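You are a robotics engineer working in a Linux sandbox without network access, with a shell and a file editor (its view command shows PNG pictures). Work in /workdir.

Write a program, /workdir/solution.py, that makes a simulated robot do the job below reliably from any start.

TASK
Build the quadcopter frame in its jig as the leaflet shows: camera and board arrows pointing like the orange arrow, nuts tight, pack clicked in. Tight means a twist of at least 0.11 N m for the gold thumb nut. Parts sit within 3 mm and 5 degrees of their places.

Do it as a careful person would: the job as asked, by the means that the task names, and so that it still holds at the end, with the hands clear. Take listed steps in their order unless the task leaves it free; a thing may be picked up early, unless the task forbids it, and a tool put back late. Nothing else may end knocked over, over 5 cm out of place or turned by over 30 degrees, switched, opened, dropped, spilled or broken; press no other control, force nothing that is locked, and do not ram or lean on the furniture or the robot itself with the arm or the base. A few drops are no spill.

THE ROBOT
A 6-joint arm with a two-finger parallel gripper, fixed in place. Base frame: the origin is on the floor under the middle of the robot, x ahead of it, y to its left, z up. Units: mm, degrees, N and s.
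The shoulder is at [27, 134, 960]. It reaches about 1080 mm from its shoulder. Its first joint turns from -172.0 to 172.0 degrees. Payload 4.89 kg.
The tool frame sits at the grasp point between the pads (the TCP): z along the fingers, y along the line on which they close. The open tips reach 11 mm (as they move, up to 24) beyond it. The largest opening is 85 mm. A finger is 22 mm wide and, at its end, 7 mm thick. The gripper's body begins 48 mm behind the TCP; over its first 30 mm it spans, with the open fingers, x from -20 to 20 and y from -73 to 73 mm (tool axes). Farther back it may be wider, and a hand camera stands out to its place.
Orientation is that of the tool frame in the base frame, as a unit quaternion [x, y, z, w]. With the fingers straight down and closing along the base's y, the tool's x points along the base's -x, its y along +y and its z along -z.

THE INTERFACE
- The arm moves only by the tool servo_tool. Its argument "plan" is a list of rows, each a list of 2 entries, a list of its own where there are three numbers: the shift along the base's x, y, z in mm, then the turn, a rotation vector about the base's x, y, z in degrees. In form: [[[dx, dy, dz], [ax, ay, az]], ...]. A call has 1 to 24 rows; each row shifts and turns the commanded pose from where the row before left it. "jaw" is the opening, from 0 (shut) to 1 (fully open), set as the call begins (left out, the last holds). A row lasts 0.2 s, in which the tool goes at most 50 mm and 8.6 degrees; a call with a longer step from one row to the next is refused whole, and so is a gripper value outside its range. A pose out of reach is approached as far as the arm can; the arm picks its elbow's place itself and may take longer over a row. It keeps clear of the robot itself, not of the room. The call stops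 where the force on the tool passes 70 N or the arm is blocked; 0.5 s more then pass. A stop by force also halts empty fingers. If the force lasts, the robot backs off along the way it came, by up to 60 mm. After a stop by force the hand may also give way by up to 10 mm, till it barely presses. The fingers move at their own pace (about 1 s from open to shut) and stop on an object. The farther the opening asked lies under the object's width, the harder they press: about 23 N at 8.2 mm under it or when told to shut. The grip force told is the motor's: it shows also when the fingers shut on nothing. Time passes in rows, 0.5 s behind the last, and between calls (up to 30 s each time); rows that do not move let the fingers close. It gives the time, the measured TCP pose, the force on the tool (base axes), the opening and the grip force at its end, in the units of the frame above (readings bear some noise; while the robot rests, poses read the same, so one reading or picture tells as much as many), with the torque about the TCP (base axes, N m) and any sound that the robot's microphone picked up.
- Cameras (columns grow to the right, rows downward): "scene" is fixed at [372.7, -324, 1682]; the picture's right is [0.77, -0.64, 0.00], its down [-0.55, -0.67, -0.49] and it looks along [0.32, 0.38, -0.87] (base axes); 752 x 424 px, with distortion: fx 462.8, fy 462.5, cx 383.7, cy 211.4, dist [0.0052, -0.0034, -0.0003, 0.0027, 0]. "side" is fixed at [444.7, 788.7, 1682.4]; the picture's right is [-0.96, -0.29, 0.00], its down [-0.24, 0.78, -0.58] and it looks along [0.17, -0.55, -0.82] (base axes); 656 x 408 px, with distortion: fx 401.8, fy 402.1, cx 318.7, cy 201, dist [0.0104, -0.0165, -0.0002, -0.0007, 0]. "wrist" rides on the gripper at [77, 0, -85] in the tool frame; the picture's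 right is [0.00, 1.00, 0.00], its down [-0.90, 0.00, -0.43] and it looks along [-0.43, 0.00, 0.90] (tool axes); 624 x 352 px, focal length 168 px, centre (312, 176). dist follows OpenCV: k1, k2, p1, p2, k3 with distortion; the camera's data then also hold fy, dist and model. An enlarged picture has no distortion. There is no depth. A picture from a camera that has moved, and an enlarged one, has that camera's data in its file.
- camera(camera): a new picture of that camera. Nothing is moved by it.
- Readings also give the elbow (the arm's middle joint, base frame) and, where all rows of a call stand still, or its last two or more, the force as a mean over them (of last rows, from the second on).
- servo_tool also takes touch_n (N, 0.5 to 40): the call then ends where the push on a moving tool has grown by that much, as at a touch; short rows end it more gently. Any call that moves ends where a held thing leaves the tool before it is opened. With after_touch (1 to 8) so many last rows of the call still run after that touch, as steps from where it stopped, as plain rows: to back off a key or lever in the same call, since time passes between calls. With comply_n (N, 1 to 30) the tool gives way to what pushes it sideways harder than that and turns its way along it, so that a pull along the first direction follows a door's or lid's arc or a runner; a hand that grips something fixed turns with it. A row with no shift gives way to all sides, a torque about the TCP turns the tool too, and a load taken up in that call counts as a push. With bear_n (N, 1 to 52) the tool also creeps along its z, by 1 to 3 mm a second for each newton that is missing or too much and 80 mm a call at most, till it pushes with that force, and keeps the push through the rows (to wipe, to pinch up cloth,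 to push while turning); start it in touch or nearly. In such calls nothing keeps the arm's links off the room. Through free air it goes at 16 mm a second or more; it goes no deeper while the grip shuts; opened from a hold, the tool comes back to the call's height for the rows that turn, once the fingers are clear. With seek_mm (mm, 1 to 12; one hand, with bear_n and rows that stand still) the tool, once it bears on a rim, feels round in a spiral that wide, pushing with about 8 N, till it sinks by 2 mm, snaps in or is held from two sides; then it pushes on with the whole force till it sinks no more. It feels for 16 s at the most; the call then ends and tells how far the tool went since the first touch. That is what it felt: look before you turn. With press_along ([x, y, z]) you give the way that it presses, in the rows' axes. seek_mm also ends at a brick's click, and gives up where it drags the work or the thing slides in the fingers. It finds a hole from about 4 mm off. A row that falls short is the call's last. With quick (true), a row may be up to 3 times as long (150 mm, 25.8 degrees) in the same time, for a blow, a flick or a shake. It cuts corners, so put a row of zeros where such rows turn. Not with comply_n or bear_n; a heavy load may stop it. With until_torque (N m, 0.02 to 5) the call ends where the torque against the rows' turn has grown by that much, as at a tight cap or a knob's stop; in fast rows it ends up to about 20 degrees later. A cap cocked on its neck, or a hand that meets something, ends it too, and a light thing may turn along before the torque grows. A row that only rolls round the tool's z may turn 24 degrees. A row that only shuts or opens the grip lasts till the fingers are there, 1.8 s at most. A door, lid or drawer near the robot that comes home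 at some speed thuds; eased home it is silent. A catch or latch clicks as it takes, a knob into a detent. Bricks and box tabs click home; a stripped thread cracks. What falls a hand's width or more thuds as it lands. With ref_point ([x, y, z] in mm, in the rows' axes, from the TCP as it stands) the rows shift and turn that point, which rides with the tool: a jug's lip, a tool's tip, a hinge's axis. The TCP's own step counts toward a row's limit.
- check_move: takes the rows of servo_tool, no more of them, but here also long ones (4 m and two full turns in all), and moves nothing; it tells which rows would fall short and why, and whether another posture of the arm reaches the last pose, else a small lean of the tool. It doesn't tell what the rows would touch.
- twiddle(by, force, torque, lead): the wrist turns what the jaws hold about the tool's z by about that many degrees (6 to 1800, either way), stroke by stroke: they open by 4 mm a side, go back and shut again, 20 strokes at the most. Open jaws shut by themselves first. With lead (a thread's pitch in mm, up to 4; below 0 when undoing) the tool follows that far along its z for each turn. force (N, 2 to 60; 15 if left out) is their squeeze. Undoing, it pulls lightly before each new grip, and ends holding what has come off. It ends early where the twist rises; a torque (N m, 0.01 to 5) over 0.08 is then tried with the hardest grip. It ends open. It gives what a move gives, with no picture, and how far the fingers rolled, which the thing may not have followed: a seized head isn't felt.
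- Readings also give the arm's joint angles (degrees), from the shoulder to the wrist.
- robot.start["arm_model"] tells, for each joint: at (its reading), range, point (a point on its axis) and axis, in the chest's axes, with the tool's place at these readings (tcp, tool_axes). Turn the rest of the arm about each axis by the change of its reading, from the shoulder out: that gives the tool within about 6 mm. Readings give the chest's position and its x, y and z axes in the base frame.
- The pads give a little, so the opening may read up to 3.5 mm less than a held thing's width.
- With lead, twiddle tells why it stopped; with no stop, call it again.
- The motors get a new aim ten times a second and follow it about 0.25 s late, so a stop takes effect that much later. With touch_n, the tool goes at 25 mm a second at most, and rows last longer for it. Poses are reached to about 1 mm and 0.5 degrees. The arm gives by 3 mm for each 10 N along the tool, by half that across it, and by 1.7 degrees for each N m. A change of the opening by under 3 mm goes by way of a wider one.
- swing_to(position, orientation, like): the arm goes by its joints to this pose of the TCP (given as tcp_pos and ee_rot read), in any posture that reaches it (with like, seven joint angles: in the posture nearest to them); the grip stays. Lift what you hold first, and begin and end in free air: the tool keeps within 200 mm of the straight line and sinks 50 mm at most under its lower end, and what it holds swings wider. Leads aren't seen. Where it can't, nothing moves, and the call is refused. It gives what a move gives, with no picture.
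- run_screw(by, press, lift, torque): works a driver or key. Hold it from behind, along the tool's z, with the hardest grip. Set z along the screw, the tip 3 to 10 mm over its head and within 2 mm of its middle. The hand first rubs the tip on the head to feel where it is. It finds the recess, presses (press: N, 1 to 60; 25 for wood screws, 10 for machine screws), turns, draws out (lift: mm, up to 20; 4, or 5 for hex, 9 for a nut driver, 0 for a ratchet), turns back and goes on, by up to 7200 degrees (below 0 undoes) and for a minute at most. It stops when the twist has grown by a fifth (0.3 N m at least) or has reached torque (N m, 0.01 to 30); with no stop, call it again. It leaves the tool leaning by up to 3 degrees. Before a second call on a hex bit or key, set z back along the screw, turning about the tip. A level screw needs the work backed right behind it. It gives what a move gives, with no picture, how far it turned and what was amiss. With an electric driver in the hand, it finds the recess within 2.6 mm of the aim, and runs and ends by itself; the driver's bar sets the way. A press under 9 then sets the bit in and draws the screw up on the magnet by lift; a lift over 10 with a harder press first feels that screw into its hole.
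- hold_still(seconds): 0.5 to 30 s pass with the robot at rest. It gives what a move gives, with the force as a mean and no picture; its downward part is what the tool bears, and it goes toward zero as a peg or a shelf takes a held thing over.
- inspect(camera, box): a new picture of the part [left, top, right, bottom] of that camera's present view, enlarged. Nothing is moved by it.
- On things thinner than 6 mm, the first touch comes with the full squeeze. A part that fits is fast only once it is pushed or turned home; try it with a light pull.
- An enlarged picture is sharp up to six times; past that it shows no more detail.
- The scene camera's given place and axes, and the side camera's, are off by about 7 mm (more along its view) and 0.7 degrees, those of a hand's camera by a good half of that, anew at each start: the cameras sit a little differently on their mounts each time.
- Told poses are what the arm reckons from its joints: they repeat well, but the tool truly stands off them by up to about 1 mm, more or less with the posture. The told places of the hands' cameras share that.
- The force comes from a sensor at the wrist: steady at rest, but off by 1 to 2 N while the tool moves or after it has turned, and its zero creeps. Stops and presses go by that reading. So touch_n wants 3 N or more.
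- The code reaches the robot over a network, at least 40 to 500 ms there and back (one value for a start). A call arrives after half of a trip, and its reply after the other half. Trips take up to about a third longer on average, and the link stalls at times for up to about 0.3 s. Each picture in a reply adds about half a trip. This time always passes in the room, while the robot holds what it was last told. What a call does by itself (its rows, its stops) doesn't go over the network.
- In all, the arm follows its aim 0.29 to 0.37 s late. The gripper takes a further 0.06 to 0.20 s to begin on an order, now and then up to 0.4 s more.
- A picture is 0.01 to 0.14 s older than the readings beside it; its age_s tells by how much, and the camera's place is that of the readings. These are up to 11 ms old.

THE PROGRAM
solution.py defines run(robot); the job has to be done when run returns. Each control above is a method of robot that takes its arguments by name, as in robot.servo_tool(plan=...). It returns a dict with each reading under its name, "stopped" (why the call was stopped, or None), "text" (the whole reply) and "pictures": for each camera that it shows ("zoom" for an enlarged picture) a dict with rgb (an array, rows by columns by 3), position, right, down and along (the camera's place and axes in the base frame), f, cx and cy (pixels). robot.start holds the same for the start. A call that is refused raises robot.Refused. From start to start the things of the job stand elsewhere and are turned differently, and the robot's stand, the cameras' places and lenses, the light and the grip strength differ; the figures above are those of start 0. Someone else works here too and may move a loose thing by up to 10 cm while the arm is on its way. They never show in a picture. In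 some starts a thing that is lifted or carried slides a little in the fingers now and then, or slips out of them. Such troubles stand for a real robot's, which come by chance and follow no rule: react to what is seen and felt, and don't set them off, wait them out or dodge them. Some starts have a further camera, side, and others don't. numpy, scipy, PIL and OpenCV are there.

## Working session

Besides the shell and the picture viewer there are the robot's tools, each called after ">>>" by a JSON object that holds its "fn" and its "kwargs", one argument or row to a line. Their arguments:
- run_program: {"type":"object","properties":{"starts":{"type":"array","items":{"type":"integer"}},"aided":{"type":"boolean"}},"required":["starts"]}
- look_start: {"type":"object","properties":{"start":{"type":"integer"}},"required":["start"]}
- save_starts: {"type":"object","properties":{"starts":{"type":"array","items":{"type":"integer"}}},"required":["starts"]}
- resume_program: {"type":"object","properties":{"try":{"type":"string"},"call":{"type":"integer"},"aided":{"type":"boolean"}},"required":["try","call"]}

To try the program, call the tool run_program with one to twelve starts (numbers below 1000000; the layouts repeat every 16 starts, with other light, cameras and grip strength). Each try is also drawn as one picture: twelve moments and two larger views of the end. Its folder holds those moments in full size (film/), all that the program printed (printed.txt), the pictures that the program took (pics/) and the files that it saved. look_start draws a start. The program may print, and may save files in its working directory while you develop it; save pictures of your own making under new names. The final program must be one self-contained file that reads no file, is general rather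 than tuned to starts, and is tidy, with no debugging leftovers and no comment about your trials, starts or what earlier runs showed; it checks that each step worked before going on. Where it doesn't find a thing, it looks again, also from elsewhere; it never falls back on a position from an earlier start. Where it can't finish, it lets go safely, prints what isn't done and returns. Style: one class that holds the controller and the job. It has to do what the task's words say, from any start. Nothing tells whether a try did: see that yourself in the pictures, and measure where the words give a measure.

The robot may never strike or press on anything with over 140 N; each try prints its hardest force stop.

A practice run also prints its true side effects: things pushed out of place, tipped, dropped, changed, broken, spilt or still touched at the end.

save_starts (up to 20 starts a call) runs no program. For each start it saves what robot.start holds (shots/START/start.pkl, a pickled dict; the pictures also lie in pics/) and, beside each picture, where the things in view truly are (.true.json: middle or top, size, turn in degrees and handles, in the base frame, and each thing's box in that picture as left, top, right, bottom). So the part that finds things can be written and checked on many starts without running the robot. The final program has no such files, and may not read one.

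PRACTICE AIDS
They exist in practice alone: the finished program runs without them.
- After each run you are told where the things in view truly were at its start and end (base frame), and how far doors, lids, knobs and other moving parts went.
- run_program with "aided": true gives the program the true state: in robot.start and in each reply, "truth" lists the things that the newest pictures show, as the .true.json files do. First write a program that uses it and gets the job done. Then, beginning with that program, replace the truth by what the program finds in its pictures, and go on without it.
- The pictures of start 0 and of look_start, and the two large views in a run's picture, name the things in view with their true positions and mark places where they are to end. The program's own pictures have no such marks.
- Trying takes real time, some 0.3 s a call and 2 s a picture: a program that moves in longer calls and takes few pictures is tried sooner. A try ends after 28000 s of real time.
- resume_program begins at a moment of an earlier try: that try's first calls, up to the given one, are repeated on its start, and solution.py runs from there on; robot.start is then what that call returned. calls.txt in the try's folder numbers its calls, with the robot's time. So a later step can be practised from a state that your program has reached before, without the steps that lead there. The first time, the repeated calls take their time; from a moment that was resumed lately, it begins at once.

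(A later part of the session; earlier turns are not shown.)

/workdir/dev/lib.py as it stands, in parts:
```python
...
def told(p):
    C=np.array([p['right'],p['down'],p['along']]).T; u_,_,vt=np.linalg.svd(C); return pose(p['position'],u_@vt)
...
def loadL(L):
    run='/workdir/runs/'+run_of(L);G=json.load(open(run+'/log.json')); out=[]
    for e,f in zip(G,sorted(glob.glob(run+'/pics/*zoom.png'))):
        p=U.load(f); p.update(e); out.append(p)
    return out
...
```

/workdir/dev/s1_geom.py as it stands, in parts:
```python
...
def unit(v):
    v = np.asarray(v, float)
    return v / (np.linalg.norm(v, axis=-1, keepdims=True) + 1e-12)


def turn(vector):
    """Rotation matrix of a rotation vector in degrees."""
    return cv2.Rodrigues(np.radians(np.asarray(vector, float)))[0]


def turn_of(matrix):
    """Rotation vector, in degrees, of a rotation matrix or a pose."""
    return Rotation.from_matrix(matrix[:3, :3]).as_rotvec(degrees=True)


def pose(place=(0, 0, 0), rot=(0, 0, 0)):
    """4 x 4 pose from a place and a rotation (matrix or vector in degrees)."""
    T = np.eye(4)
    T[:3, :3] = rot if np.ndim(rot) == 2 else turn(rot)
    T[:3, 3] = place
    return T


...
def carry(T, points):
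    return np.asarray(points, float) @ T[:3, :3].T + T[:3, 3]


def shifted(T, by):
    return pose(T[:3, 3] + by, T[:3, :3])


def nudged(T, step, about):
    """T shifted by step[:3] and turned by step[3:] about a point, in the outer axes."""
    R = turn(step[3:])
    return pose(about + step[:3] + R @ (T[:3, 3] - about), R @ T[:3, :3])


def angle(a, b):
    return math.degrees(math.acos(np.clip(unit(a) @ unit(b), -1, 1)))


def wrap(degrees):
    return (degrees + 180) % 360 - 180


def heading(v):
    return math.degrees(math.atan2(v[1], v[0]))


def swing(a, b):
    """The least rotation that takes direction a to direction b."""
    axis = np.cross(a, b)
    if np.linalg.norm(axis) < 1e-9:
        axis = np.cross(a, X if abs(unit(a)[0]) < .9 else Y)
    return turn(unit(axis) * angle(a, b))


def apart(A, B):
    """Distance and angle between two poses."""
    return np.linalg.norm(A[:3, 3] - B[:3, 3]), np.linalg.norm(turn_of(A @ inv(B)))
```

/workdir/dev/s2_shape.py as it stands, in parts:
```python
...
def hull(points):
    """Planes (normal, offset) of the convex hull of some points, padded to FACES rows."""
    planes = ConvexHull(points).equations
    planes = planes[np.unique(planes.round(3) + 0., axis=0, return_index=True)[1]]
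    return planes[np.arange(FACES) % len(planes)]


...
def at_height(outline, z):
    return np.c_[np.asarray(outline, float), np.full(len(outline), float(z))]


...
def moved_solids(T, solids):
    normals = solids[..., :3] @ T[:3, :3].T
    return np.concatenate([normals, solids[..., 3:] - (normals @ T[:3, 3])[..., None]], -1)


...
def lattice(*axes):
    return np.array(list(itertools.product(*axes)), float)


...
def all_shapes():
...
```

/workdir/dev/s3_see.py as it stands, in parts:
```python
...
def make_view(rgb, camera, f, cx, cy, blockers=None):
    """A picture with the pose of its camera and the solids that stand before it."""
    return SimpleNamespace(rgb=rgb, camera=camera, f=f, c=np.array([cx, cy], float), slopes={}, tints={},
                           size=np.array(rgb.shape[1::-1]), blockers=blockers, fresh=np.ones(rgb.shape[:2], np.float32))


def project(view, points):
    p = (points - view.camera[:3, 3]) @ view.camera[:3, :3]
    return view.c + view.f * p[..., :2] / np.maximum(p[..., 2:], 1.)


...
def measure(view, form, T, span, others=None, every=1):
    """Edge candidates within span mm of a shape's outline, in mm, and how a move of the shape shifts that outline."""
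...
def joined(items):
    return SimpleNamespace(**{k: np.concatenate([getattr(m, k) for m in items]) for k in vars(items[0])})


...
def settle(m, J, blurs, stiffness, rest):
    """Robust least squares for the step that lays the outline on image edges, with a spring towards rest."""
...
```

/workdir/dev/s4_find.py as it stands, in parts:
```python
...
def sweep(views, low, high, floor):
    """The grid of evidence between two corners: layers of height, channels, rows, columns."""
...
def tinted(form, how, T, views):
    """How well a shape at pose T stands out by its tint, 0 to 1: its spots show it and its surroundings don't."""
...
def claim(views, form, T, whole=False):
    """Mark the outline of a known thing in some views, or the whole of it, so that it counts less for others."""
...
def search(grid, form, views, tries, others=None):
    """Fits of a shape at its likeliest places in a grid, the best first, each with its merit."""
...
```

View /tmp/v.png

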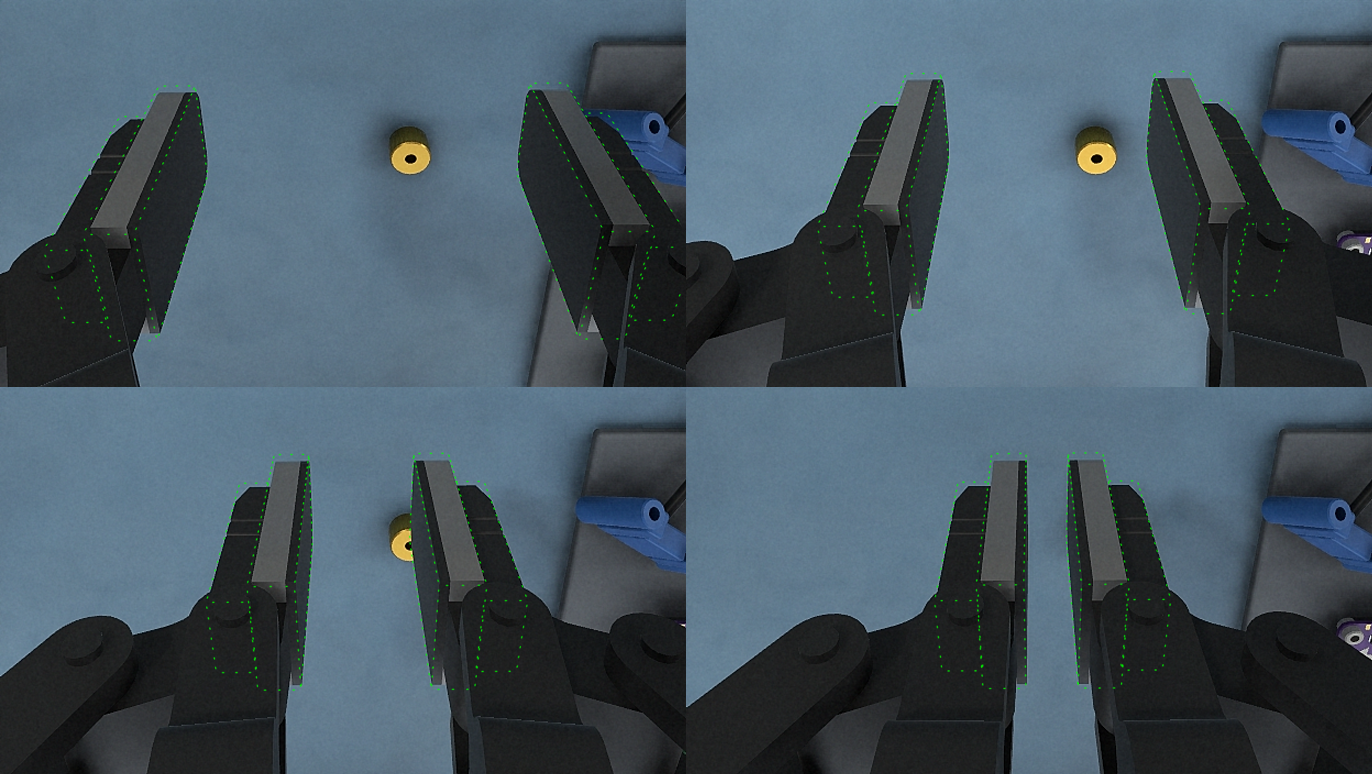

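```bash
cd /workdir/dev; sed -i 's/s\[0-4\]_/s[0-6]_/' lib.py; cat > s5_hand.py <<'E'
# ---------------------------------------------------------------- the arm and its hand

DOWN = np.diag([-1., 1., -1.])
OPEN = 85.2
MOUNT = pose((77, 0, -85), turn((0, -25.44, 0)) @ turn((0, 0, 90)))
SHOULDER = np.array([60., 0., 960.])
STILL = [[0., 0., 0.], [0., 0., 0.]]


def tip(width):
    """How far the finger tips reach past the TCP at an opening."""
    return 24 - 13 * ((width - 10) / 75) ** 2


def lean_of(T):
    return angle(T[:3, 2], -Z)


def backed(T, by):
    return shifted(T, -by * T[:3, 2])


def posture(T):
    """The arm's first and last joint angles for a tool pose, whether it reaches it, and points along its wrist."""
    axis = T[:3, 2]
    wrist = T[:3, 3] - 242 * axis
    out = wrist - SHOULDER
    first = heading(out) - math.degrees(math.asin(133 / max(math.hypot(*out[:2]), 134)))
    side = turn(first * Z) @ Y
    link = unit(np.cross(axis, side))
    last = math.degrees(math.atan2(-np.cross(link, T[:3, 0]) @ axis, -link @ T[:3, 0]))
    knee = wrist - 100 * link
    stretch = np.linalg.norm(knee - 133 * side - SHOULDER)
    return SimpleNamespace(first=first, last=last, stretch=stretch,
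                           within=250 < stretch < 806 and abs(last) < 167 and abs(axis @ side) < .87,
                           joints=np.array([wrist + 70 * axis, wrist, wrist - 45 * axis, knee, knee - 120 * side]))


def between(A, B, step, turn_step=8.):
    """Tool poses from A to B, A left out. The hand spins the way round that its last joint allows."""
    leans, spins = [], []
    for T in (A, B):
        lean, arm = swing(-Z, T[:3, 2]), posture(T)
        leans.append(turn_of(lean))
        spins.append(arm.first - arm.last + wrap(heading(-lean.T @ T[:3, 0]) - arm.first + arm.last))
    sweep_angle = abs(spins[1] - spins[0]) + np.linalg.norm(leans[1] - leans[0])
    n = max(1, math.ceil(max(apart(A, B)[0] / step, sweep_angle / turn_step) - 1e-6))
    ways = zip(*(np.linspace(*ends, n + 1)[1:] for ends in ((A[:3, 3], B[:3, 3]), leans, spins)))
    return [pose(place, turn(lean) @ turn(spin * Z) @ DOWN) for place, lean, spin in ways]


def hand_boxes(shut, opened):
    """What the hand sweeps as it comes in and shuts: rows of x from, x to, |y| from, |y| to, front z, margin."""
    end, inner, outer = tip(shut), shut / 2 + 1.5, opened / 2
    return np.array([[-10, 10, inner, outer + 7, end, 1], [-7.5, 7.5, inner, outer + 14, end - 4, 1.5],
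                     [-19, 19, inner - 2, outer + 31, end - 33, 3], [-20, 20, 0, 73, -46, 4],
                     [-42, 42, 0, 45, -85, 5], [-58, -35, 0, 20, -76, 5], [40, 97, 0, 18, -64, 5]])


def room(T, boxes, points, floor):
    """How far the hand at pose T may advance along its z before it meets the floor or one of the points."""
    if T[2, 2] > -.3:
        return -99.
    lowest = np.minimum(boxes[:, 0] * T[2, 0], boxes[:, 1] * T[2, 0]) - boxes[:, 3] * abs(T[2, 1]) + boxes[:, 4] * T[2, 2]
    free = (T[2, 3] + lowest.min() - floor) / -T[2, 2]
    x, y, z = ((points - T[:3, 3]) @ T[:3, :3]).T
    near = (abs(x) < 105) & (abs(y) < 80) & (z > -250)
    x, y, z = x[near], abs(y[near]), z[near]
    for x0, x1, y0, y1, front, margin in boxes:
        under = (x > x0 - margin) & (x < x1 + margin) & (y >= y0) & (y < y1 + margin)
        free = min(free, z[under].min(initial=999) - front)
    high = points[points[:, 2] > floor + 90]
    if np.linalg.norm(high[:, None] - posture(T).joints, axis=2).min(initial=999) < 72:
        return -99.
    return free


def hand_solids(width):
    """The parts of the hand that stand in the wrist camera's view, in the tool frame."""
    end, half = tip(width), width / 2
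    spans = [((-21, 21), (-75, 75), (-120, -46))]
    for s in (-1, 1):
        spans += [((-11, 11), (s * half, s * (half + 7)), (end - 38, end + .5)),
                  ((-8, 8), (s * (half + 7), s * (half + 14)), (end - 38, end - 4)),
                  ((-20, 20), (0, s * (half + 33)), (-50, end - 35))]
    return np.array([hull(lattice(*span)) for span in spans])


def grips(spots, across, width, depths, pitches, cost=0., fitting=True):
    """Tool poses, in a part's frame, that hold it across an axis with the finger tips level with a spot.

    depths are the least and the wished reach of the tips past that spot; only a fitting grip builds the part in.
    """
    found = []
    for spot, axis, side, pitch in itertools.product(spots, across, (1, -1), sorted({*pitches, *(-p for p in pitches)})):
        y = side * (turn(axis * Z) @ X)
        z = turn(pitch * y) @ -Z
        found.append(SimpleNamespace(T=pose(spot - z * tip(width), np.c_[np.cross(y, z), y, z]), width=width, pitch=abs(pitch),
                                     least=depths[0], depth=depths[1], fitting=fitting and abs(pitch) <= 30,
                                     cost=cost + np.linalg.norm(np.subtract(spot, spots[0])[:1]) / 25))
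    return found


def all_grips():
    steep, round_about = (0, 15, 30, 45, 60, 75, 90), range(0, 180, 15)
    plate = (grips([(x, 0, 1.5) for x in (0, -10, 10, -20, 20)], [90], 56, (.3, 5), (0, 12, 24))
             + grips([(x, 0, 1.5) for x in (-68, 68)], [90], 56, (.3, 5), (0, 15), 2, False))
    flat_board = grips([(0, 0, 4)], [0, 90], 40, (1, 3.5), (0, 12, 24))
    mount = (grips([(0, 0, 21)], [90], 52.2, (-2, 8), steep)
             + grips([(0, y, 23) for y in (-23, 23)], [0], 10.2, (0, 10), steep[:4], 2, False))
    nut = grips([(0, 0, 5.5)], round_about, 16, (-1.5, 4.3), steep)
    for grip in nut:
        grip.fitting = grip.pitch == 0
    return {"bottom": plate, "clip": plate, "blue": flat_board, "green": flat_board, "purple": flat_board,
            "camera": mount, "aerial": mount, "nut": nut,
            "clamp": grips([(0, 0, 1.5)], [90], 54, (.3, 4), (0, 12, 24)) + grips([(0, 0, 1.5)], [0], 64, (.3, 4), (0, 12), .3),
            "arm": grips([(x, 0, 2.5) for x in (44, 37, 52, 60)], [90], 15.6, (.3, 2.5), (0, 12, 24))
            + grips([(110, 0, 15)], range(0, 180, 30), 28.6, (-1, 6), steep, 1, False),
            "pack": grips([(0, 0, 18)], [90], 34, (0, 9), steep) + grips([(0, 0, 18)], [0], 72, (0, 9), steep, 1, False)}

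E
cat > s6_class.py <<'E'
# ---------------------------------------------------------------- the job

FIXTURES = ("leaflet", "board tray"), ("arm tray", "plate tray")
PARTS = {"bottom": 1, "clip": 1, "clamp": 1, "blue": 1, "green": 1, "purple": 1, "camera": 1, "aerial": 1,
         "pack": 1, "arm": 4, "nut": 4}

# The leaflet's steps: the part, its seat on the bottom plate, and how far over that it first meets its guides.
STEPS = ([("bottom", pose(), 5.5)]
         + [("arm", pose((0, 0, 3), (0, 0, a)), 33) for a in (45, 135, -135, -45)]
         + [("clamp", pose((0, 0, 8)), 28), ("blue", pose((0, 0, 11)), 25), ("green", pose((0, 0, 19)), 17),
            ("purple", pose((0, 0, 27)), 9), ("aerial", pose((-70, 0, 3)), 43), ("camera", pose((70, 0, 3)), 43),
            ("clip", pose((0, 0, 36)), 10)]
         + [("nut", pose((x, y, 39)), 7) for x, y in np.array(POSTS)[[0, 2, 1, 3]]]
         + [("pack", pose((0, 0, 39)), 11)])


class FrameBuilder:
    """Finds the parts with the wrist camera and builds them into the jig, one by one."""

    def __init__(self, robot):
        self.robot = robot
        self.forms, self.grips = all_shapes(), all_grips()
        self.reading = robot.start
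        self.aim = self.tool()
        self.mount = MOUNT
        self.things = []
        self.jig = self.frame = self.held = None
        self.floor = 740.
        self.done = 0

    # ------------------------------------------------------------ moving

    def call(self, name, **arguments):
        reply = getattr(self.robot, name)(**arguments)
        if "tcp_pos" in reply:
            self.reading = reply
        return reply

    def tool(self):
        return pose(self.reading["tcp_pos"], Rotation.from_quat(self.reading["ee_rot"]).as_matrix())

    def follow(self, path, width=None, rest=1, **options):
        """Lead the tool through some poses, a row each; tells whether it got to the end unhindered."""
        path = list(path) or [self.aim]
        path += [path[-1]] * rest
        if width is not None:
            options["jaw"] = float(np.clip(width / OPEN, 0, 1))
        for first in range(0, len(path), 24):
            part = path[first:first + 24]
            plan = [[(B[:3, 3] - A[:3, 3]).tolist(), turn_of(B @ inv(A)).tolist()] for A, B in zip([self.aim] + part, part)]
            stopped = self.call("servo_tool", plan=plan, **options)["stopped"]
            self.aim = part[-1]
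            if stopped:
                self.aim = self.tool()
                return False
        if np.greater(apart(self.aim, self.tool()), (3, 2)).any() and np.linalg.norm(self.reading["contact_force"]) < 3:
            self.aim = self.tool()
        return True

    def move(self, target, step=45., **options):
        return self.follow(between(self.aim, target, step), **options)

    def set_jaws(self, width):
        self.follow([], width, rest=0)

    def skins(self, without=()):
        """Surface points of all that is known on the table."""
        kept = [t for t in self.things if t is not self.held and all(t is not w for w in without)]
        return np.vstack([np.zeros((0, 3))] + [carry(t.T, t.form.skin) for t in kept])

    def solids(self, without, near):
        """The solids of the things around a place, as they may hide another."""
        kept = [t for t in self.things if t is not without and t is not self.held
                and np.linalg.norm(carry(t.T, t.form.middle) - near) < t.form.reach + 70]
        return np.vstack([np.zeros((0, FACES, 4))] + [moved_solids(t.T, t.form.solids) for t in kept])

    def load(self):
        """The outermost points of the fingers and of what they hold, in the tool frame."""
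        width = self.reading["gripper_width"]
        points = np.r_[lattice((-11, 11), (-width / 2 - 12, width / 2 + 12), (24,)), lattice((-20, 20), (-75, 75), (-20,)),
                       lattice((-58, 97), (0,), (-64,))]
        return np.r_[points, carry(self.held.in_hand, self.held.form.skin[::9])] if self.held else points

    def route(self, target):
        """A way to a tool pose: up, over all that lies between, clear of the leaflet, and down."""
        points, load = self.skins(), self.load()
        low = points[points[:, 2] < self.floor + 100]
        tall = np.vstack([np.zeros((0, 3))] + [carry(t.T, t.form.skin) for t in self.things if t.kind == "leaflet"])
        pulled = [shifted(T, -self.jig[:3, 1] * max(0, carry(inv(self.jig), T[:3, 3])[1] + 40)) for T in (self.aim, target)]
        for vias in ([], pulled[:1], pulled[1:], pulled):
            stops = [self.aim] + vias + [target]
            level = [self.aim] + [T for A, B in zip(stops, stops[1:]) for T in between(A, B, 30)]
            cruise = -np.inf
            for T in level:
                own = carry(T, load)
                under = low[((low[:, :2] > own[:, :2].min(0) - 12) & (low[:, :2] < own[:, :2].max(0) + 12)).all(1)]
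                cruise = max(cruise, under[:, 2].max(initial=self.floor + 30) + 14 + T[2, 3] - own[:, 2].min())
            raised = [shifted(T, max(0, cruise - T[2, 3]) * Z) for T in stops]
            stops = [self.aim] + raised + [target]
            legs = [between(A, B, 45 if k else 30) for k, (A, B) in enumerate(zip(stops, stops[1:])) if max(apart(A, B)) > .01]
            over = [T for A, B in zip(raised, raised[1:]) for T in between(A, B, 30)][:-1]
            if all(posture(T).stretch < 812 and room(T, hand_boxes(0, OPEN), tall, -np.inf) > 5
                   and np.linalg.norm(carry(T, load)[:, None] - tall[::3], axis=2).min(initial=99) > 8 for T in over):
                break
        return [T for leg in legs for T in leg + leg[-1:]]

    def travel(self, target, width=None):
        """Go to a tool pose through free air."""
        for _ in range(2):
            if self.follow(self.route(target), width):
                return True
            if self.held and not self.holding():
                return False
            self.move(shifted(self.aim, 35 * Z), 15)
        raise RuntimeError("the arm's way is blocked")

    # ------------------------------------------------------------ looking

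    def picture(self, points, pad=8.):
        """An enlarged wrist picture that holds some points, with pad mm around them."""
        whole = make_view(np.zeros((352, 624, 0)), self.aim @ self.mount, 168.2, 312, 176)
        pixels = project(whole, points)
        pad *= whole.f / np.linalg.norm(points.mean(0) - whole.camera[:3, 3])
        low, high = pixels.min(0) - pad, pixels.max(0) + pad
        half = np.clip(((high - low) / whole.size).max(), 1 / 6, .99) * whole.size / 2
        middle = np.clip((low + high) / 2, half + .1, whole.size - half - .1)
        p = self.call("inspect", camera="wrist", box=[*map(float, middle - half), *map(float, middle + half)])["pictures"]["zoom"]
        axes = Rotation.from_matrix(np.c_[p["right"], p["down"], p["along"]]).as_matrix()
        tool = pose(p["position"], axes) @ inv(MOUNT)
        hand = moved_solids(tool, hand_solids(self.reading["gripper_width"]))
        view = make_view(p["rgb"], tool @ self.mount, p["f"], p["cx"], p["cy"], hand)
        view.tool = tool
        return view

    def view_of(self, point, yaw, slant, height, lean, half):
        """A picture of the table around a point, from a height over it and at a slant; the tool leans towards it."""
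        R = turn(yaw * Z) @ turn(-lean * Y) @ DOWN
        eye = point + turn(yaw * Z) @ (-height * math.tan(math.radians(slant)), 0, height)
        target = pose(eye - R @ MOUNT[:3, 3], R)
        if not posture(target).within:
            return []
        if self.things:
            self.travel(target)
        elif not self.move(target):
            raise RuntimeError("the arm's way is blocked")
        return [self.picture(point[None], half)]

    def find_jig(self):
        self.move(pose(self.aim[:3, 3] * (1, 1, 0) + 1120 * Z, self.aim[:3, :3]), width=OPEN)
        form, views = self.forms["jig"], []
        for places in (((560, 250), (560, -100)), ((680, -400), (680, 75), (680, 550))):
            for x, y in places:
                views += self.view_of(np.array([x + 170., y, self.floor]), 0, 27, 450, 15, 190)
            for floor in self.floor + np.array([0, -20, 20, -40, 40]):
                found = search(sweep(views, (400, -700), (1150, 800), floor), form, views, 8)[0]
                if found.merit > .36:
                    self.jig = found.T
                    return
        raise RuntimeError("the jig is not in sight")

    def calibrate(self, views):
        """Fit the jig's pose and the camera's true seat on the hand together."""
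        form, error = self.forms["jig"], np.zeros(6)
        stiffness = np.diag(1 / np.array([30.] * 6 + [5.] * 3 + [1.] * 3) ** 2)
        for span in (8, 8, 6, 4, 2.5, 1.5, 1, .7, .7):
            found = []
            for view in views:
                view.camera = view.tool @ self.mount
                m = measure(view, form, self.jig, span)
                if m:
                    g, R = m.J[:, :3], view.camera[:3, :3]
                    m.J = np.c_[m.J, -g @ R, -np.radians(np.cross(m.points - view.camera[:3, 3], g)) @ R]
                    found.append(m)
            m = joined(found)
            step, _ = settle(m, m.J, span * np.array([.5, .5, .4, .33, .27, .22]), stiffness, np.r_[np.zeros(6), -error])
            self.jig, error = nudged(self.jig, step[:6], carry(self.jig, form.middle)), error + step[6:]
            self.mount = MOUNT @ pose(error[:3], error[3:])
        self.floor = self.jig[2, 3] - 6

    def circle_jig(self):
        """Pictures of the jig from all round."""
        stands = (0, 20, 0), (120, 20, 0), (90, 35, 25), (0, 35, 25), (-90, 0, -20), (-120, 20, 0)
        return [v for yaw, slant, lean in stands for v in self.view_of(self.jig[:3, 3] + 5 * Z, yaw, slant, 200, lean, 100)]

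    def survey(self):
        """Overlapping pictures of the whole work area."""
        views, yaw = [], heading(self.jig[:3, 1])
        for y, xs in ((-170, (-375, -125, 125, 375)), (170, (375, 125, -125, -375)), (0, (-450, -225, 450, 225, 0))):
            slant = max(0, math.degrees(math.atan2(y + 40, 310)))
            for x in xs:
                views += self.view_of(carry(self.jig, (x, y, 0)), yaw, slant, 310, max(0, slant - 10), 141)
        return views

    def add(self, kind, T, loose=True):
        thing = SimpleNamespace(kind=kind, form=self.forms[kind], T=T, loose=loose, in_hand=None, grip=None)
        self.things.append(thing)
        return thing

    def crowded(self, form, T, without=None):
        """Whether a thing at pose T would be inside a known part."""
        points = carry(T, form.skin[::3])
        for other in self.things:
            if other is not without and other.kind in PARTS and other is not self.held:
                mine, theirs = carry(T, form.middle), carry(other.T, other.form.middle)
                gaps = np.linalg.norm(points[:, None] - carry(other.T, other.form.skin[::2]), axis=2).min(1) \
                    if np.linalg.norm(mine - theirs) < form.reach + other.form.reach else np.array([99])
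                if (gaps < 5).mean() > .4:
                    return True
        return False

    def recognise(self, views, kinds):
        """Look for as many things of some kinds as are missing, and note them."""
        reach = abs(self.jig[:3, :3]) @ (620, 320, 0)
        grid = sweep(views, self.jig[:3, 3] - reach, self.jig[:3, 3] + reach, self.floor)
        fits = [(found, kind) for kind in kinds if self.missing(kind)
                for found in search(grid, self.forms[kind], views, 8 + 4 * PARTS.get(kind, 1))]
        for found, kind in sorted(fits, key=lambda pair: -pair[0].merit):
            form, loose = self.forms[kind], kind in PARTS
            if self.missing(kind) and found.merit > (.27 if loose else .2) and not (loose and self.crowded(form, found.T)):
                level = self.floor + (0 if kind == "leaflet" else 6)
                self.add(kind, found.T if loose else shifted(found.T, (level - found.T[2, 3]) * Z), loose)
                claim(views, form, found.T, kind == "leaflet")

    def missing(self, kind):
        return sum(t.kind == kind for t in self.things) < PARTS.get(kind, 1)

    def take_stock(self, views):
        """Note all the things that some pictures show and that aren't known yet."""
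        for view in views:
            view.camera = view.tool @ self.mount
        for thing in self.things:
            claim(views, thing.form, thing.T, thing.kind == "leaflet")
        for kinds in (*FIXTURES, list(PARTS)[:-2], list(PARTS)[-2:]):
            if any(map(self.missing, kinds)):
                self.recognise(views, kinds)

    def get_bearings(self):
        self.find_jig()
        wide = self.survey()
        close = self.circle_jig()
        self.calibrate(wide[-1:] + close)
        self.add("jig", self.jig, False)
        self.frame = self.jig @ pose(9.7 * Z)
        self.take_stock(wide + close[::3])

    def vantages(self, point, like):
        """Two free tool poses from which the camera sees a point from different sides, turned nearly like a pose."""
        points, boxes, options = self.skins(), hand_boxes(0, OPEN), []
        outward = unit((point - SHOULDER) * (1, 1, 0))
        turns = [turn(lean * np.cross(outward, Z)) @ turn(yaw * Z) @ DOWN for lean in (0, 15, 30, 42) for yaw in range(0, 360, 30)]
        for R in [like[:3, :3]] + turns:
            T = pose(point, R)
            options.append((len(between(like, pose(like[:3, 3], R), 99)) + lean_of(T) / 10 * (R is not like[:3, :3]), len(options), T))
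        for _, _, T in sorted(options):
            for back in (62, 85, 115):
                shifts = (0, 0), (-77, 0), (-30, 65), (-30, -65), (10, 70), (10, -70)
                free = [V for V in (T @ pose((x, y, -back)) for x, y in shifts)
                        if posture(V).within and room(V, boxes, points, self.floor) > 10]
                if len(free) > 1 and apart(free[0], backed(T, back))[0] < 1:
                    return free[1], free[0]
        return ()

    def rest_pose(self, thing, T):
        """Of the poses in which a thing looks the same, one that has its top up and, for a nut, its y level."""
        centre = thing.form.middle
        if thing.kind in ("nut", "clamp", "pack") and T[2, 2] < 0:
            T = T @ nudged(pose(), np.r_[0, 0, 0, 180, 0, 0], centre)
        return T @ pose(rot=heading(T[2, :2]) * Z) if thing.kind == "nut" else T

    def best_fit(self, thing, views, half):
        """The best fit of a thing in some close pictures: near where it was, or else within half mm of that."""
        form, centre = thing.form, carry(thing.T, thing.form.middle)
        others = self.solids(thing, centre)

        def refined(T):
            found = fit(form, T, views, 5, form.slack, others)
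            found = max(found, fit(form, found.T, views, 2.5, form.slack, others), key=lambda f: f.score)
            stands_out = max(1. if how.tint in ("dark", "copper") else tinted(form, how, found.T, views) for how in form.ways)
            found.merit = found.score * min(1, stands_out / .7) * min(1, found.seen / form.reach / 4) \
                * (carry(found.T, form.skin)[:, 2].min() > self.floor - 3) * (not self.crowded(form, found.T, thing))
            return found

        best = refined(thing.T)
        if best.merit < .6 or thing.kind == "nut":
            grid = sweep(views, centre - half - form.reach, centre + half + form.reach, self.floor)
            starts = [f.T for f in search(grid, form, views, 8, others)[:4]]
            if thing.kind == "nut":
                middle = carry(max(map(refined, starts), key=lambda f: f.merit).T, form.middle)
                starts += [pose(middle - R @ form.middle, R) for a in (0, 35, 90) for b in range(0, 360 if a else 1, 30 if a > 40 else 60)
                           for R in [turn(b * Z) @ turn(a * X)]]
            best = max([best, *map(refined, starts)], key=lambda f: f.merit)
        return best

    def locate(self, thing, like):
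        """Measure a loose thing from close by; where it has gone, look for it farther and farther round."""
        for attempt in range(3):
            centre, views = carry(thing.T, thing.form.middle), []
            for T in self.vantages(centre, like):
                self.travel(T, OPEN)
                views.append(self.picture(carry(thing.T, thing.form.skin), 14))
            found = self.best_fit(thing, views, 25) if views else None
            if found and found.merit > .44:
                gone = np.linalg.norm(carry(found.T, thing.form.middle) - centre)
                thing.T = self.rest_pose(thing, found.T)
                if gone < 14:
                    return True
                continue
            yaw, views = heading(self.jig[:3, 1]), []
            slant = max(0, math.degrees(math.atan2(carry(inv(self.jig), centre)[1] + 40, 300)))
            for aside in (-20, 20):
                views += self.view_of(centre + aside * 4 * self.jig[:3, 0], yaw, slant + 5, 300, max(0, slant - 5), 150)
            for other in self.things:
                if other is not thing:
                    claim(views, other.form, other.T, other.kind == "leaflet")
            fits = search(sweep(views, centre - 230, centre + 230, self.floor), thing.form, views, 14) if views else []
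            fits = [f for f in fits if f.merit > .3 and not self.crowded(thing.form, f.T, thing)]
            if not fits:
                break
            thing.T = fits[0].T
        self.things = [t for t in self.things if t is not thing]
        return False

    def see_held(self, span=3.):
        """Measure how the held thing lies in the fingers; gives the tool's true pose, or None if it isn't there."""
        thing = self.held
        view = self.picture(carry(self.aim @ thing.in_hand, thing.form.skin), 5)
        T = view.tool @ thing.in_hand
        others = self.solids(thing, carry(T, thing.form.middle))
        found = fit(thing.form, T, [view], span, (1.5, 1, .7, 1.5, 3, 2), others, axes=view.tool[:3, :3])
        if found.score < .5:
            starts = [view.tool @ pose((x, 0, z), (0, a, 0)) @ thing.in_hand
                      for x, z, a in lattice((-5, 0, 5), (-3, 0, 4), (-12, 0, 12))]
            found = max([found] + [fit(thing.form, T, [view], 5, (5, 1, 4, 3, 12, 3), others, axes=view.tool[:3, :3])
                                   for T in starts], key=lambda f: f.score)
        if found.score < .36:
            return None
        thing.in_hand = inv(view.tool) @ found.T
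        return view.tool

    # ------------------------------------------------------------ gripping

    def surroundings(self, thing, T):
        """The floor and the points that the hand must avoid round a thing at pose T, the thing's own among them."""
        own, points = carry(T, thing.form.skin), self.skins([thing])
        lowest, centre = own[:, 2].min(), carry(T, thing.form.middle)
        points = points[np.linalg.norm(points - centre, axis=1) < np.where(points[:, 2] > self.floor + 25, 450, 170)]
        points[abs(points[:, 2] - lowest) < 1.3, 2] = lowest
        return np.r_[points, own], lowest if abs(lowest - self.floor) < 2.5 else self.floor

    def reach_into(self, grip, T, around, gap, steepest=46):
        """How far past its spot a grip can reach on a thing at pose T; None if that isn't enough."""
        tool = T @ grip.T
        if lean_of(tool) > steepest or not posture(tool).within or not posture(backed(tool, 25)).within:
            return None
        depth = min(grip.depth, room(tool, hand_boxes(grip.width, min(OPEN, grip.width + 2 * gap)), *around) - .3)
        return depth if depth >= grip.least else None

    def pick_options(self, thing, fitting):
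        """The grips that can take a thing where it lies, the cheapest first."""
        around, options = self.surroundings(thing, thing.T), []
        for grip in self.grips[thing.kind]:
            if grip.fitting or not fitting:
                for gap, price in ((7, 0), (4, .4), (2.5, 1)):
                    depth = self.reach_into(grip, thing.T, around, gap)
                    if depth is not None:
                        cost = (grip.cost + price + (lean_of(thing.T @ grip.T) / 35) ** 2
                                + 2 * (grip.depth - depth) / (grip.depth - grip.least))
                        options.append(SimpleNamespace(grip=grip, depth=depth, gap=gap, cost=cost))
        return sorted(options, key=lambda option: option.cost)

    def plan_fitting(self, thing, seat):
        """The best grip that both takes a thing where it lies and sets it on its seat."""
        period, best = 30 if thing.kind == "nut" else thing.form.period, None
        seats = [seat @ pose(rot=a * Z) for a in range(0, 360, period)]
        arounds = [self.surroundings(thing, T) for T in seats]
        for option in self.pick_options(thing, True):
            if best and option.cost > best.cost:
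                break
            grip = option.grip
            for T, around in zip(seats, arounds):
                depth = self.reach_into(grip, T, around, 3)
                if depth is None:
                    continue
                last = posture(T @ grip.T).last
                cost = (option.cost + grip.pitch / 8 + 2 * max(0, option.depth - depth) / (grip.depth - grip.least)
                        + abs(last - posture(thing.T @ grip.T).last) / 900 + abs(last) / 900
                        + 1.5 * (thing.kind == "arm" and grip.T[0, 0] > 0))
                if not best or cost < best.cost:
                    best = SimpleNamespace(grip=grip, depth=min(depth, option.depth), gap=option.gap, cost=cost, goal=T)
        return best

    def free_places(self, thing, R):
        """Poses in which a thing, turned by R and then about the vertical, lies by itself on the bare table."""
        taken = np.ones((260, 620), np.uint8)
        taken[:8], taken[-25:], taken[:, :20], taken[:, -20:] = 0, 0, 0, 0
        origin = np.array([-620, -262])
        for other in self.things:
            if other is not thing:
                outline = (carry(inv(self.jig) @ other.T, other.form.skin)[:, :2] - origin) / 2
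                cv2.fillConvexPoly(taken, cv2.convexHull(outline.astype(np.int32)), 0)
        clearance = 2 * cv2.distanceTransform(taken, cv2.DIST_L2, 3)
        spots, here, places = lattice(range(-560, 561, 16), range(-230, 130, 12)), carry(thing.T, thing.form.middle), []
        for yaw in range(0, 360, 30):
            T = pose(rot=self.jig[:3, :3] @ turn(yaw * Z) @ R)
            own = carry(T, thing.form.skin - thing.form.middle)
            cells = ((spots[:, None] + (own[::6] @ self.jig[:3, :2]) - origin) / 2).astype(int).clip(0, (619, 259))
            gaps = clearance[cells[..., 1], cells[..., 0]].min(1)
            centres = carry(self.jig, at_height(spots, 0)) * (1, 1, 0) + (self.floor - own[:, 2].min()) * Z
            costs = (np.linalg.norm(centres - here, axis=1) / 400 - np.minimum(gaps, 36) / 12
                     + np.maximum(np.linalg.norm((centres - SHOULDER)[:, :2], axis=1) - 800, 0) / 20)
            for k in [k for k in np.argsort(costs) if gaps[k] > 10][:12:3]:
                places.append((costs[k], shifted(T, centres[k] - T[:3, :3] @ thing.form.middle)))
        return [T for _, T in sorted(places, key=lambda pair: pair[0])]

    def plan_parking(self, thing):
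        """A grip and a free place for setting a thing down within easy reach, and the right way up if possible."""
        upright = turn(-33 * Y) if thing.kind == "aerial" else np.eye(3)
        options, up = self.pick_options(thing, False), thing.T[2, :3]
        attitudes = [swing(turn(unit(np.cross(upright[2], up)) * a) @ upright[2], Z) for a in (0, 12, 22)]
        if angle(up, upright[2]) > 60:
            attitudes.append(swing(up, Z))
        for R in attitudes:
            places = self.free_places(thing, R)[:24]
            arounds, best = [self.surroundings(thing, T) for T in places], None
            for option in options:
                grip = option.grip
                lean = angle(R @ grip.T[:3, 2], -Z)
                cost = option.cost + (lean / 35) ** 2
                if lean > 46 or best and cost > best.cost:
                    continue
                for rank, (T, around) in enumerate(zip(places, arounds)):
                    drop = shifted(T, (0 if R is attitudes[-1] and len(attitudes) > 3 else 1.5 * (lean > 20)) * Z)
                    depth = self.reach_into(grip, drop, around, 4)
                    if depth is not None:
                        cost += rank / 20 + 2 * max(0, option.depth - depth) / (grip.depth - grip.least)
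                        if not best or cost < best.cost:
                            best = SimpleNamespace(grip=grip, depth=min(depth, option.depth), gap=option.gap, cost=cost, goal=drop)
                        break
            if best:
                return best
        return None

    def holding(self):
        """Whether the fingers still stand as far apart as the held thing is wide."""
        return -5.5 < self.reading["gripper_width"] - self.held.grip.width < 3.5

    def pick(self, thing, plan):
        """Grip a thing and lift it off."""
        grip = plan.grip
        tool = backed(thing.T @ grip.T, -plan.depth)
        width = min(OPEN, grip.width + 2 * plan.gap)
        top = ((tool[:3, 3] - carry(thing.T, thing.form.skin)) @ tool[:3, 2]).max() + tip(width)
        start = backed(tool, min(top, 45) + 10)
        if np.less(apart(self.aim, start), (45, 8)).all():
            self.move(start, width=width, rest=3)
        else:
            self.travel(start, width)
        self.set_jaws(width)
        path = between(start, backed(tool, 5), 5)
        if not self.follow(path + between(path[-1], tool, 1.7), rest=2, touch_n=7) and apart(self.aim, tool)[0] > 2.5:
            self.move(start, 15)
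            return False
        self.set_jaws(max(0, grip.width - 14))
        thing.grip, thing.in_hand, self.held = grip, inv(self.aim) @ thing.T, thing
        if self.holding():
            self.move(shifted(self.aim, 14 * Z), 5, touch_n=12)
            if self.holding() and self.see_held() is not None:
                return True
            self.move(shifted(self.aim, (tool[2, 3] + 1 - self.aim[2, 3]) * Z), 3, touch_n=4)
        self.let_go(width)
        return False

    def let_go(self, width=None, back=30.):
        """Open the fingers a little and draw them out."""
        thing, self.held = self.held, None
        thing.T = self.aim @ thing.in_hand
        self.set_jaws(width or thing.grip.width + 6)
        self.follow(between(self.aim, backed(self.aim, 8), 4) + between(backed(self.aim, 8), backed(self.aim, back), 20), rest=0)

    def set_down(self, goal):
        """Carry the held thing to a free place and leave it there."""
        thing = self.held
        tool = goal @ inv(thing.in_hand)
        if self.travel(shifted(tool, 12 * Z)) and self.holding():
            self.follow(between(self.aim, shifted(tool, 4 * Z), 4) + between(shifted(tool, 4 * Z), shifted(tool, -.5 * Z), 1.2), touch_n=3.5)
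        self.let_go(thing.grip.width + 8)
        if thing.T[2, 3] > goal[2, 3] + 8:
            thing.T = shifted(thing.T, (self.floor - carry(thing.T, thing.form.skin)[:, 2].min()) * Z)

E
python - <<'E'
exec(open('/workdir/dev/lib.py').read())
for p in loadL(4)[2::3]:
    T=told(p)@inv(MOUNT);a=posture(T);print(round(a.first,1),round(a.last,1),p['j'][0],p['j'][6],a.stretch.round(),round(math.sqrt(425**2+392**2+2*425*392*math.cos(math.radians(p['j'][3])))))
E
```

```text
-32.0 -31.9 -32.0 -32.0 680.0 680
25.3 25.6 25.2 25.5 769.0 769
-2.3 -2.4 -2.3 -2.5 759.0 760
-29.7 -27.5 -29.7 -27.6 735.0 735
23.7 21.7 23.7 21.6 816.0 817
-2.1 -121.8 -2.1 -122.0 695.0 695
-11.6 77.5 -11.6 77.4 684.0 685
```

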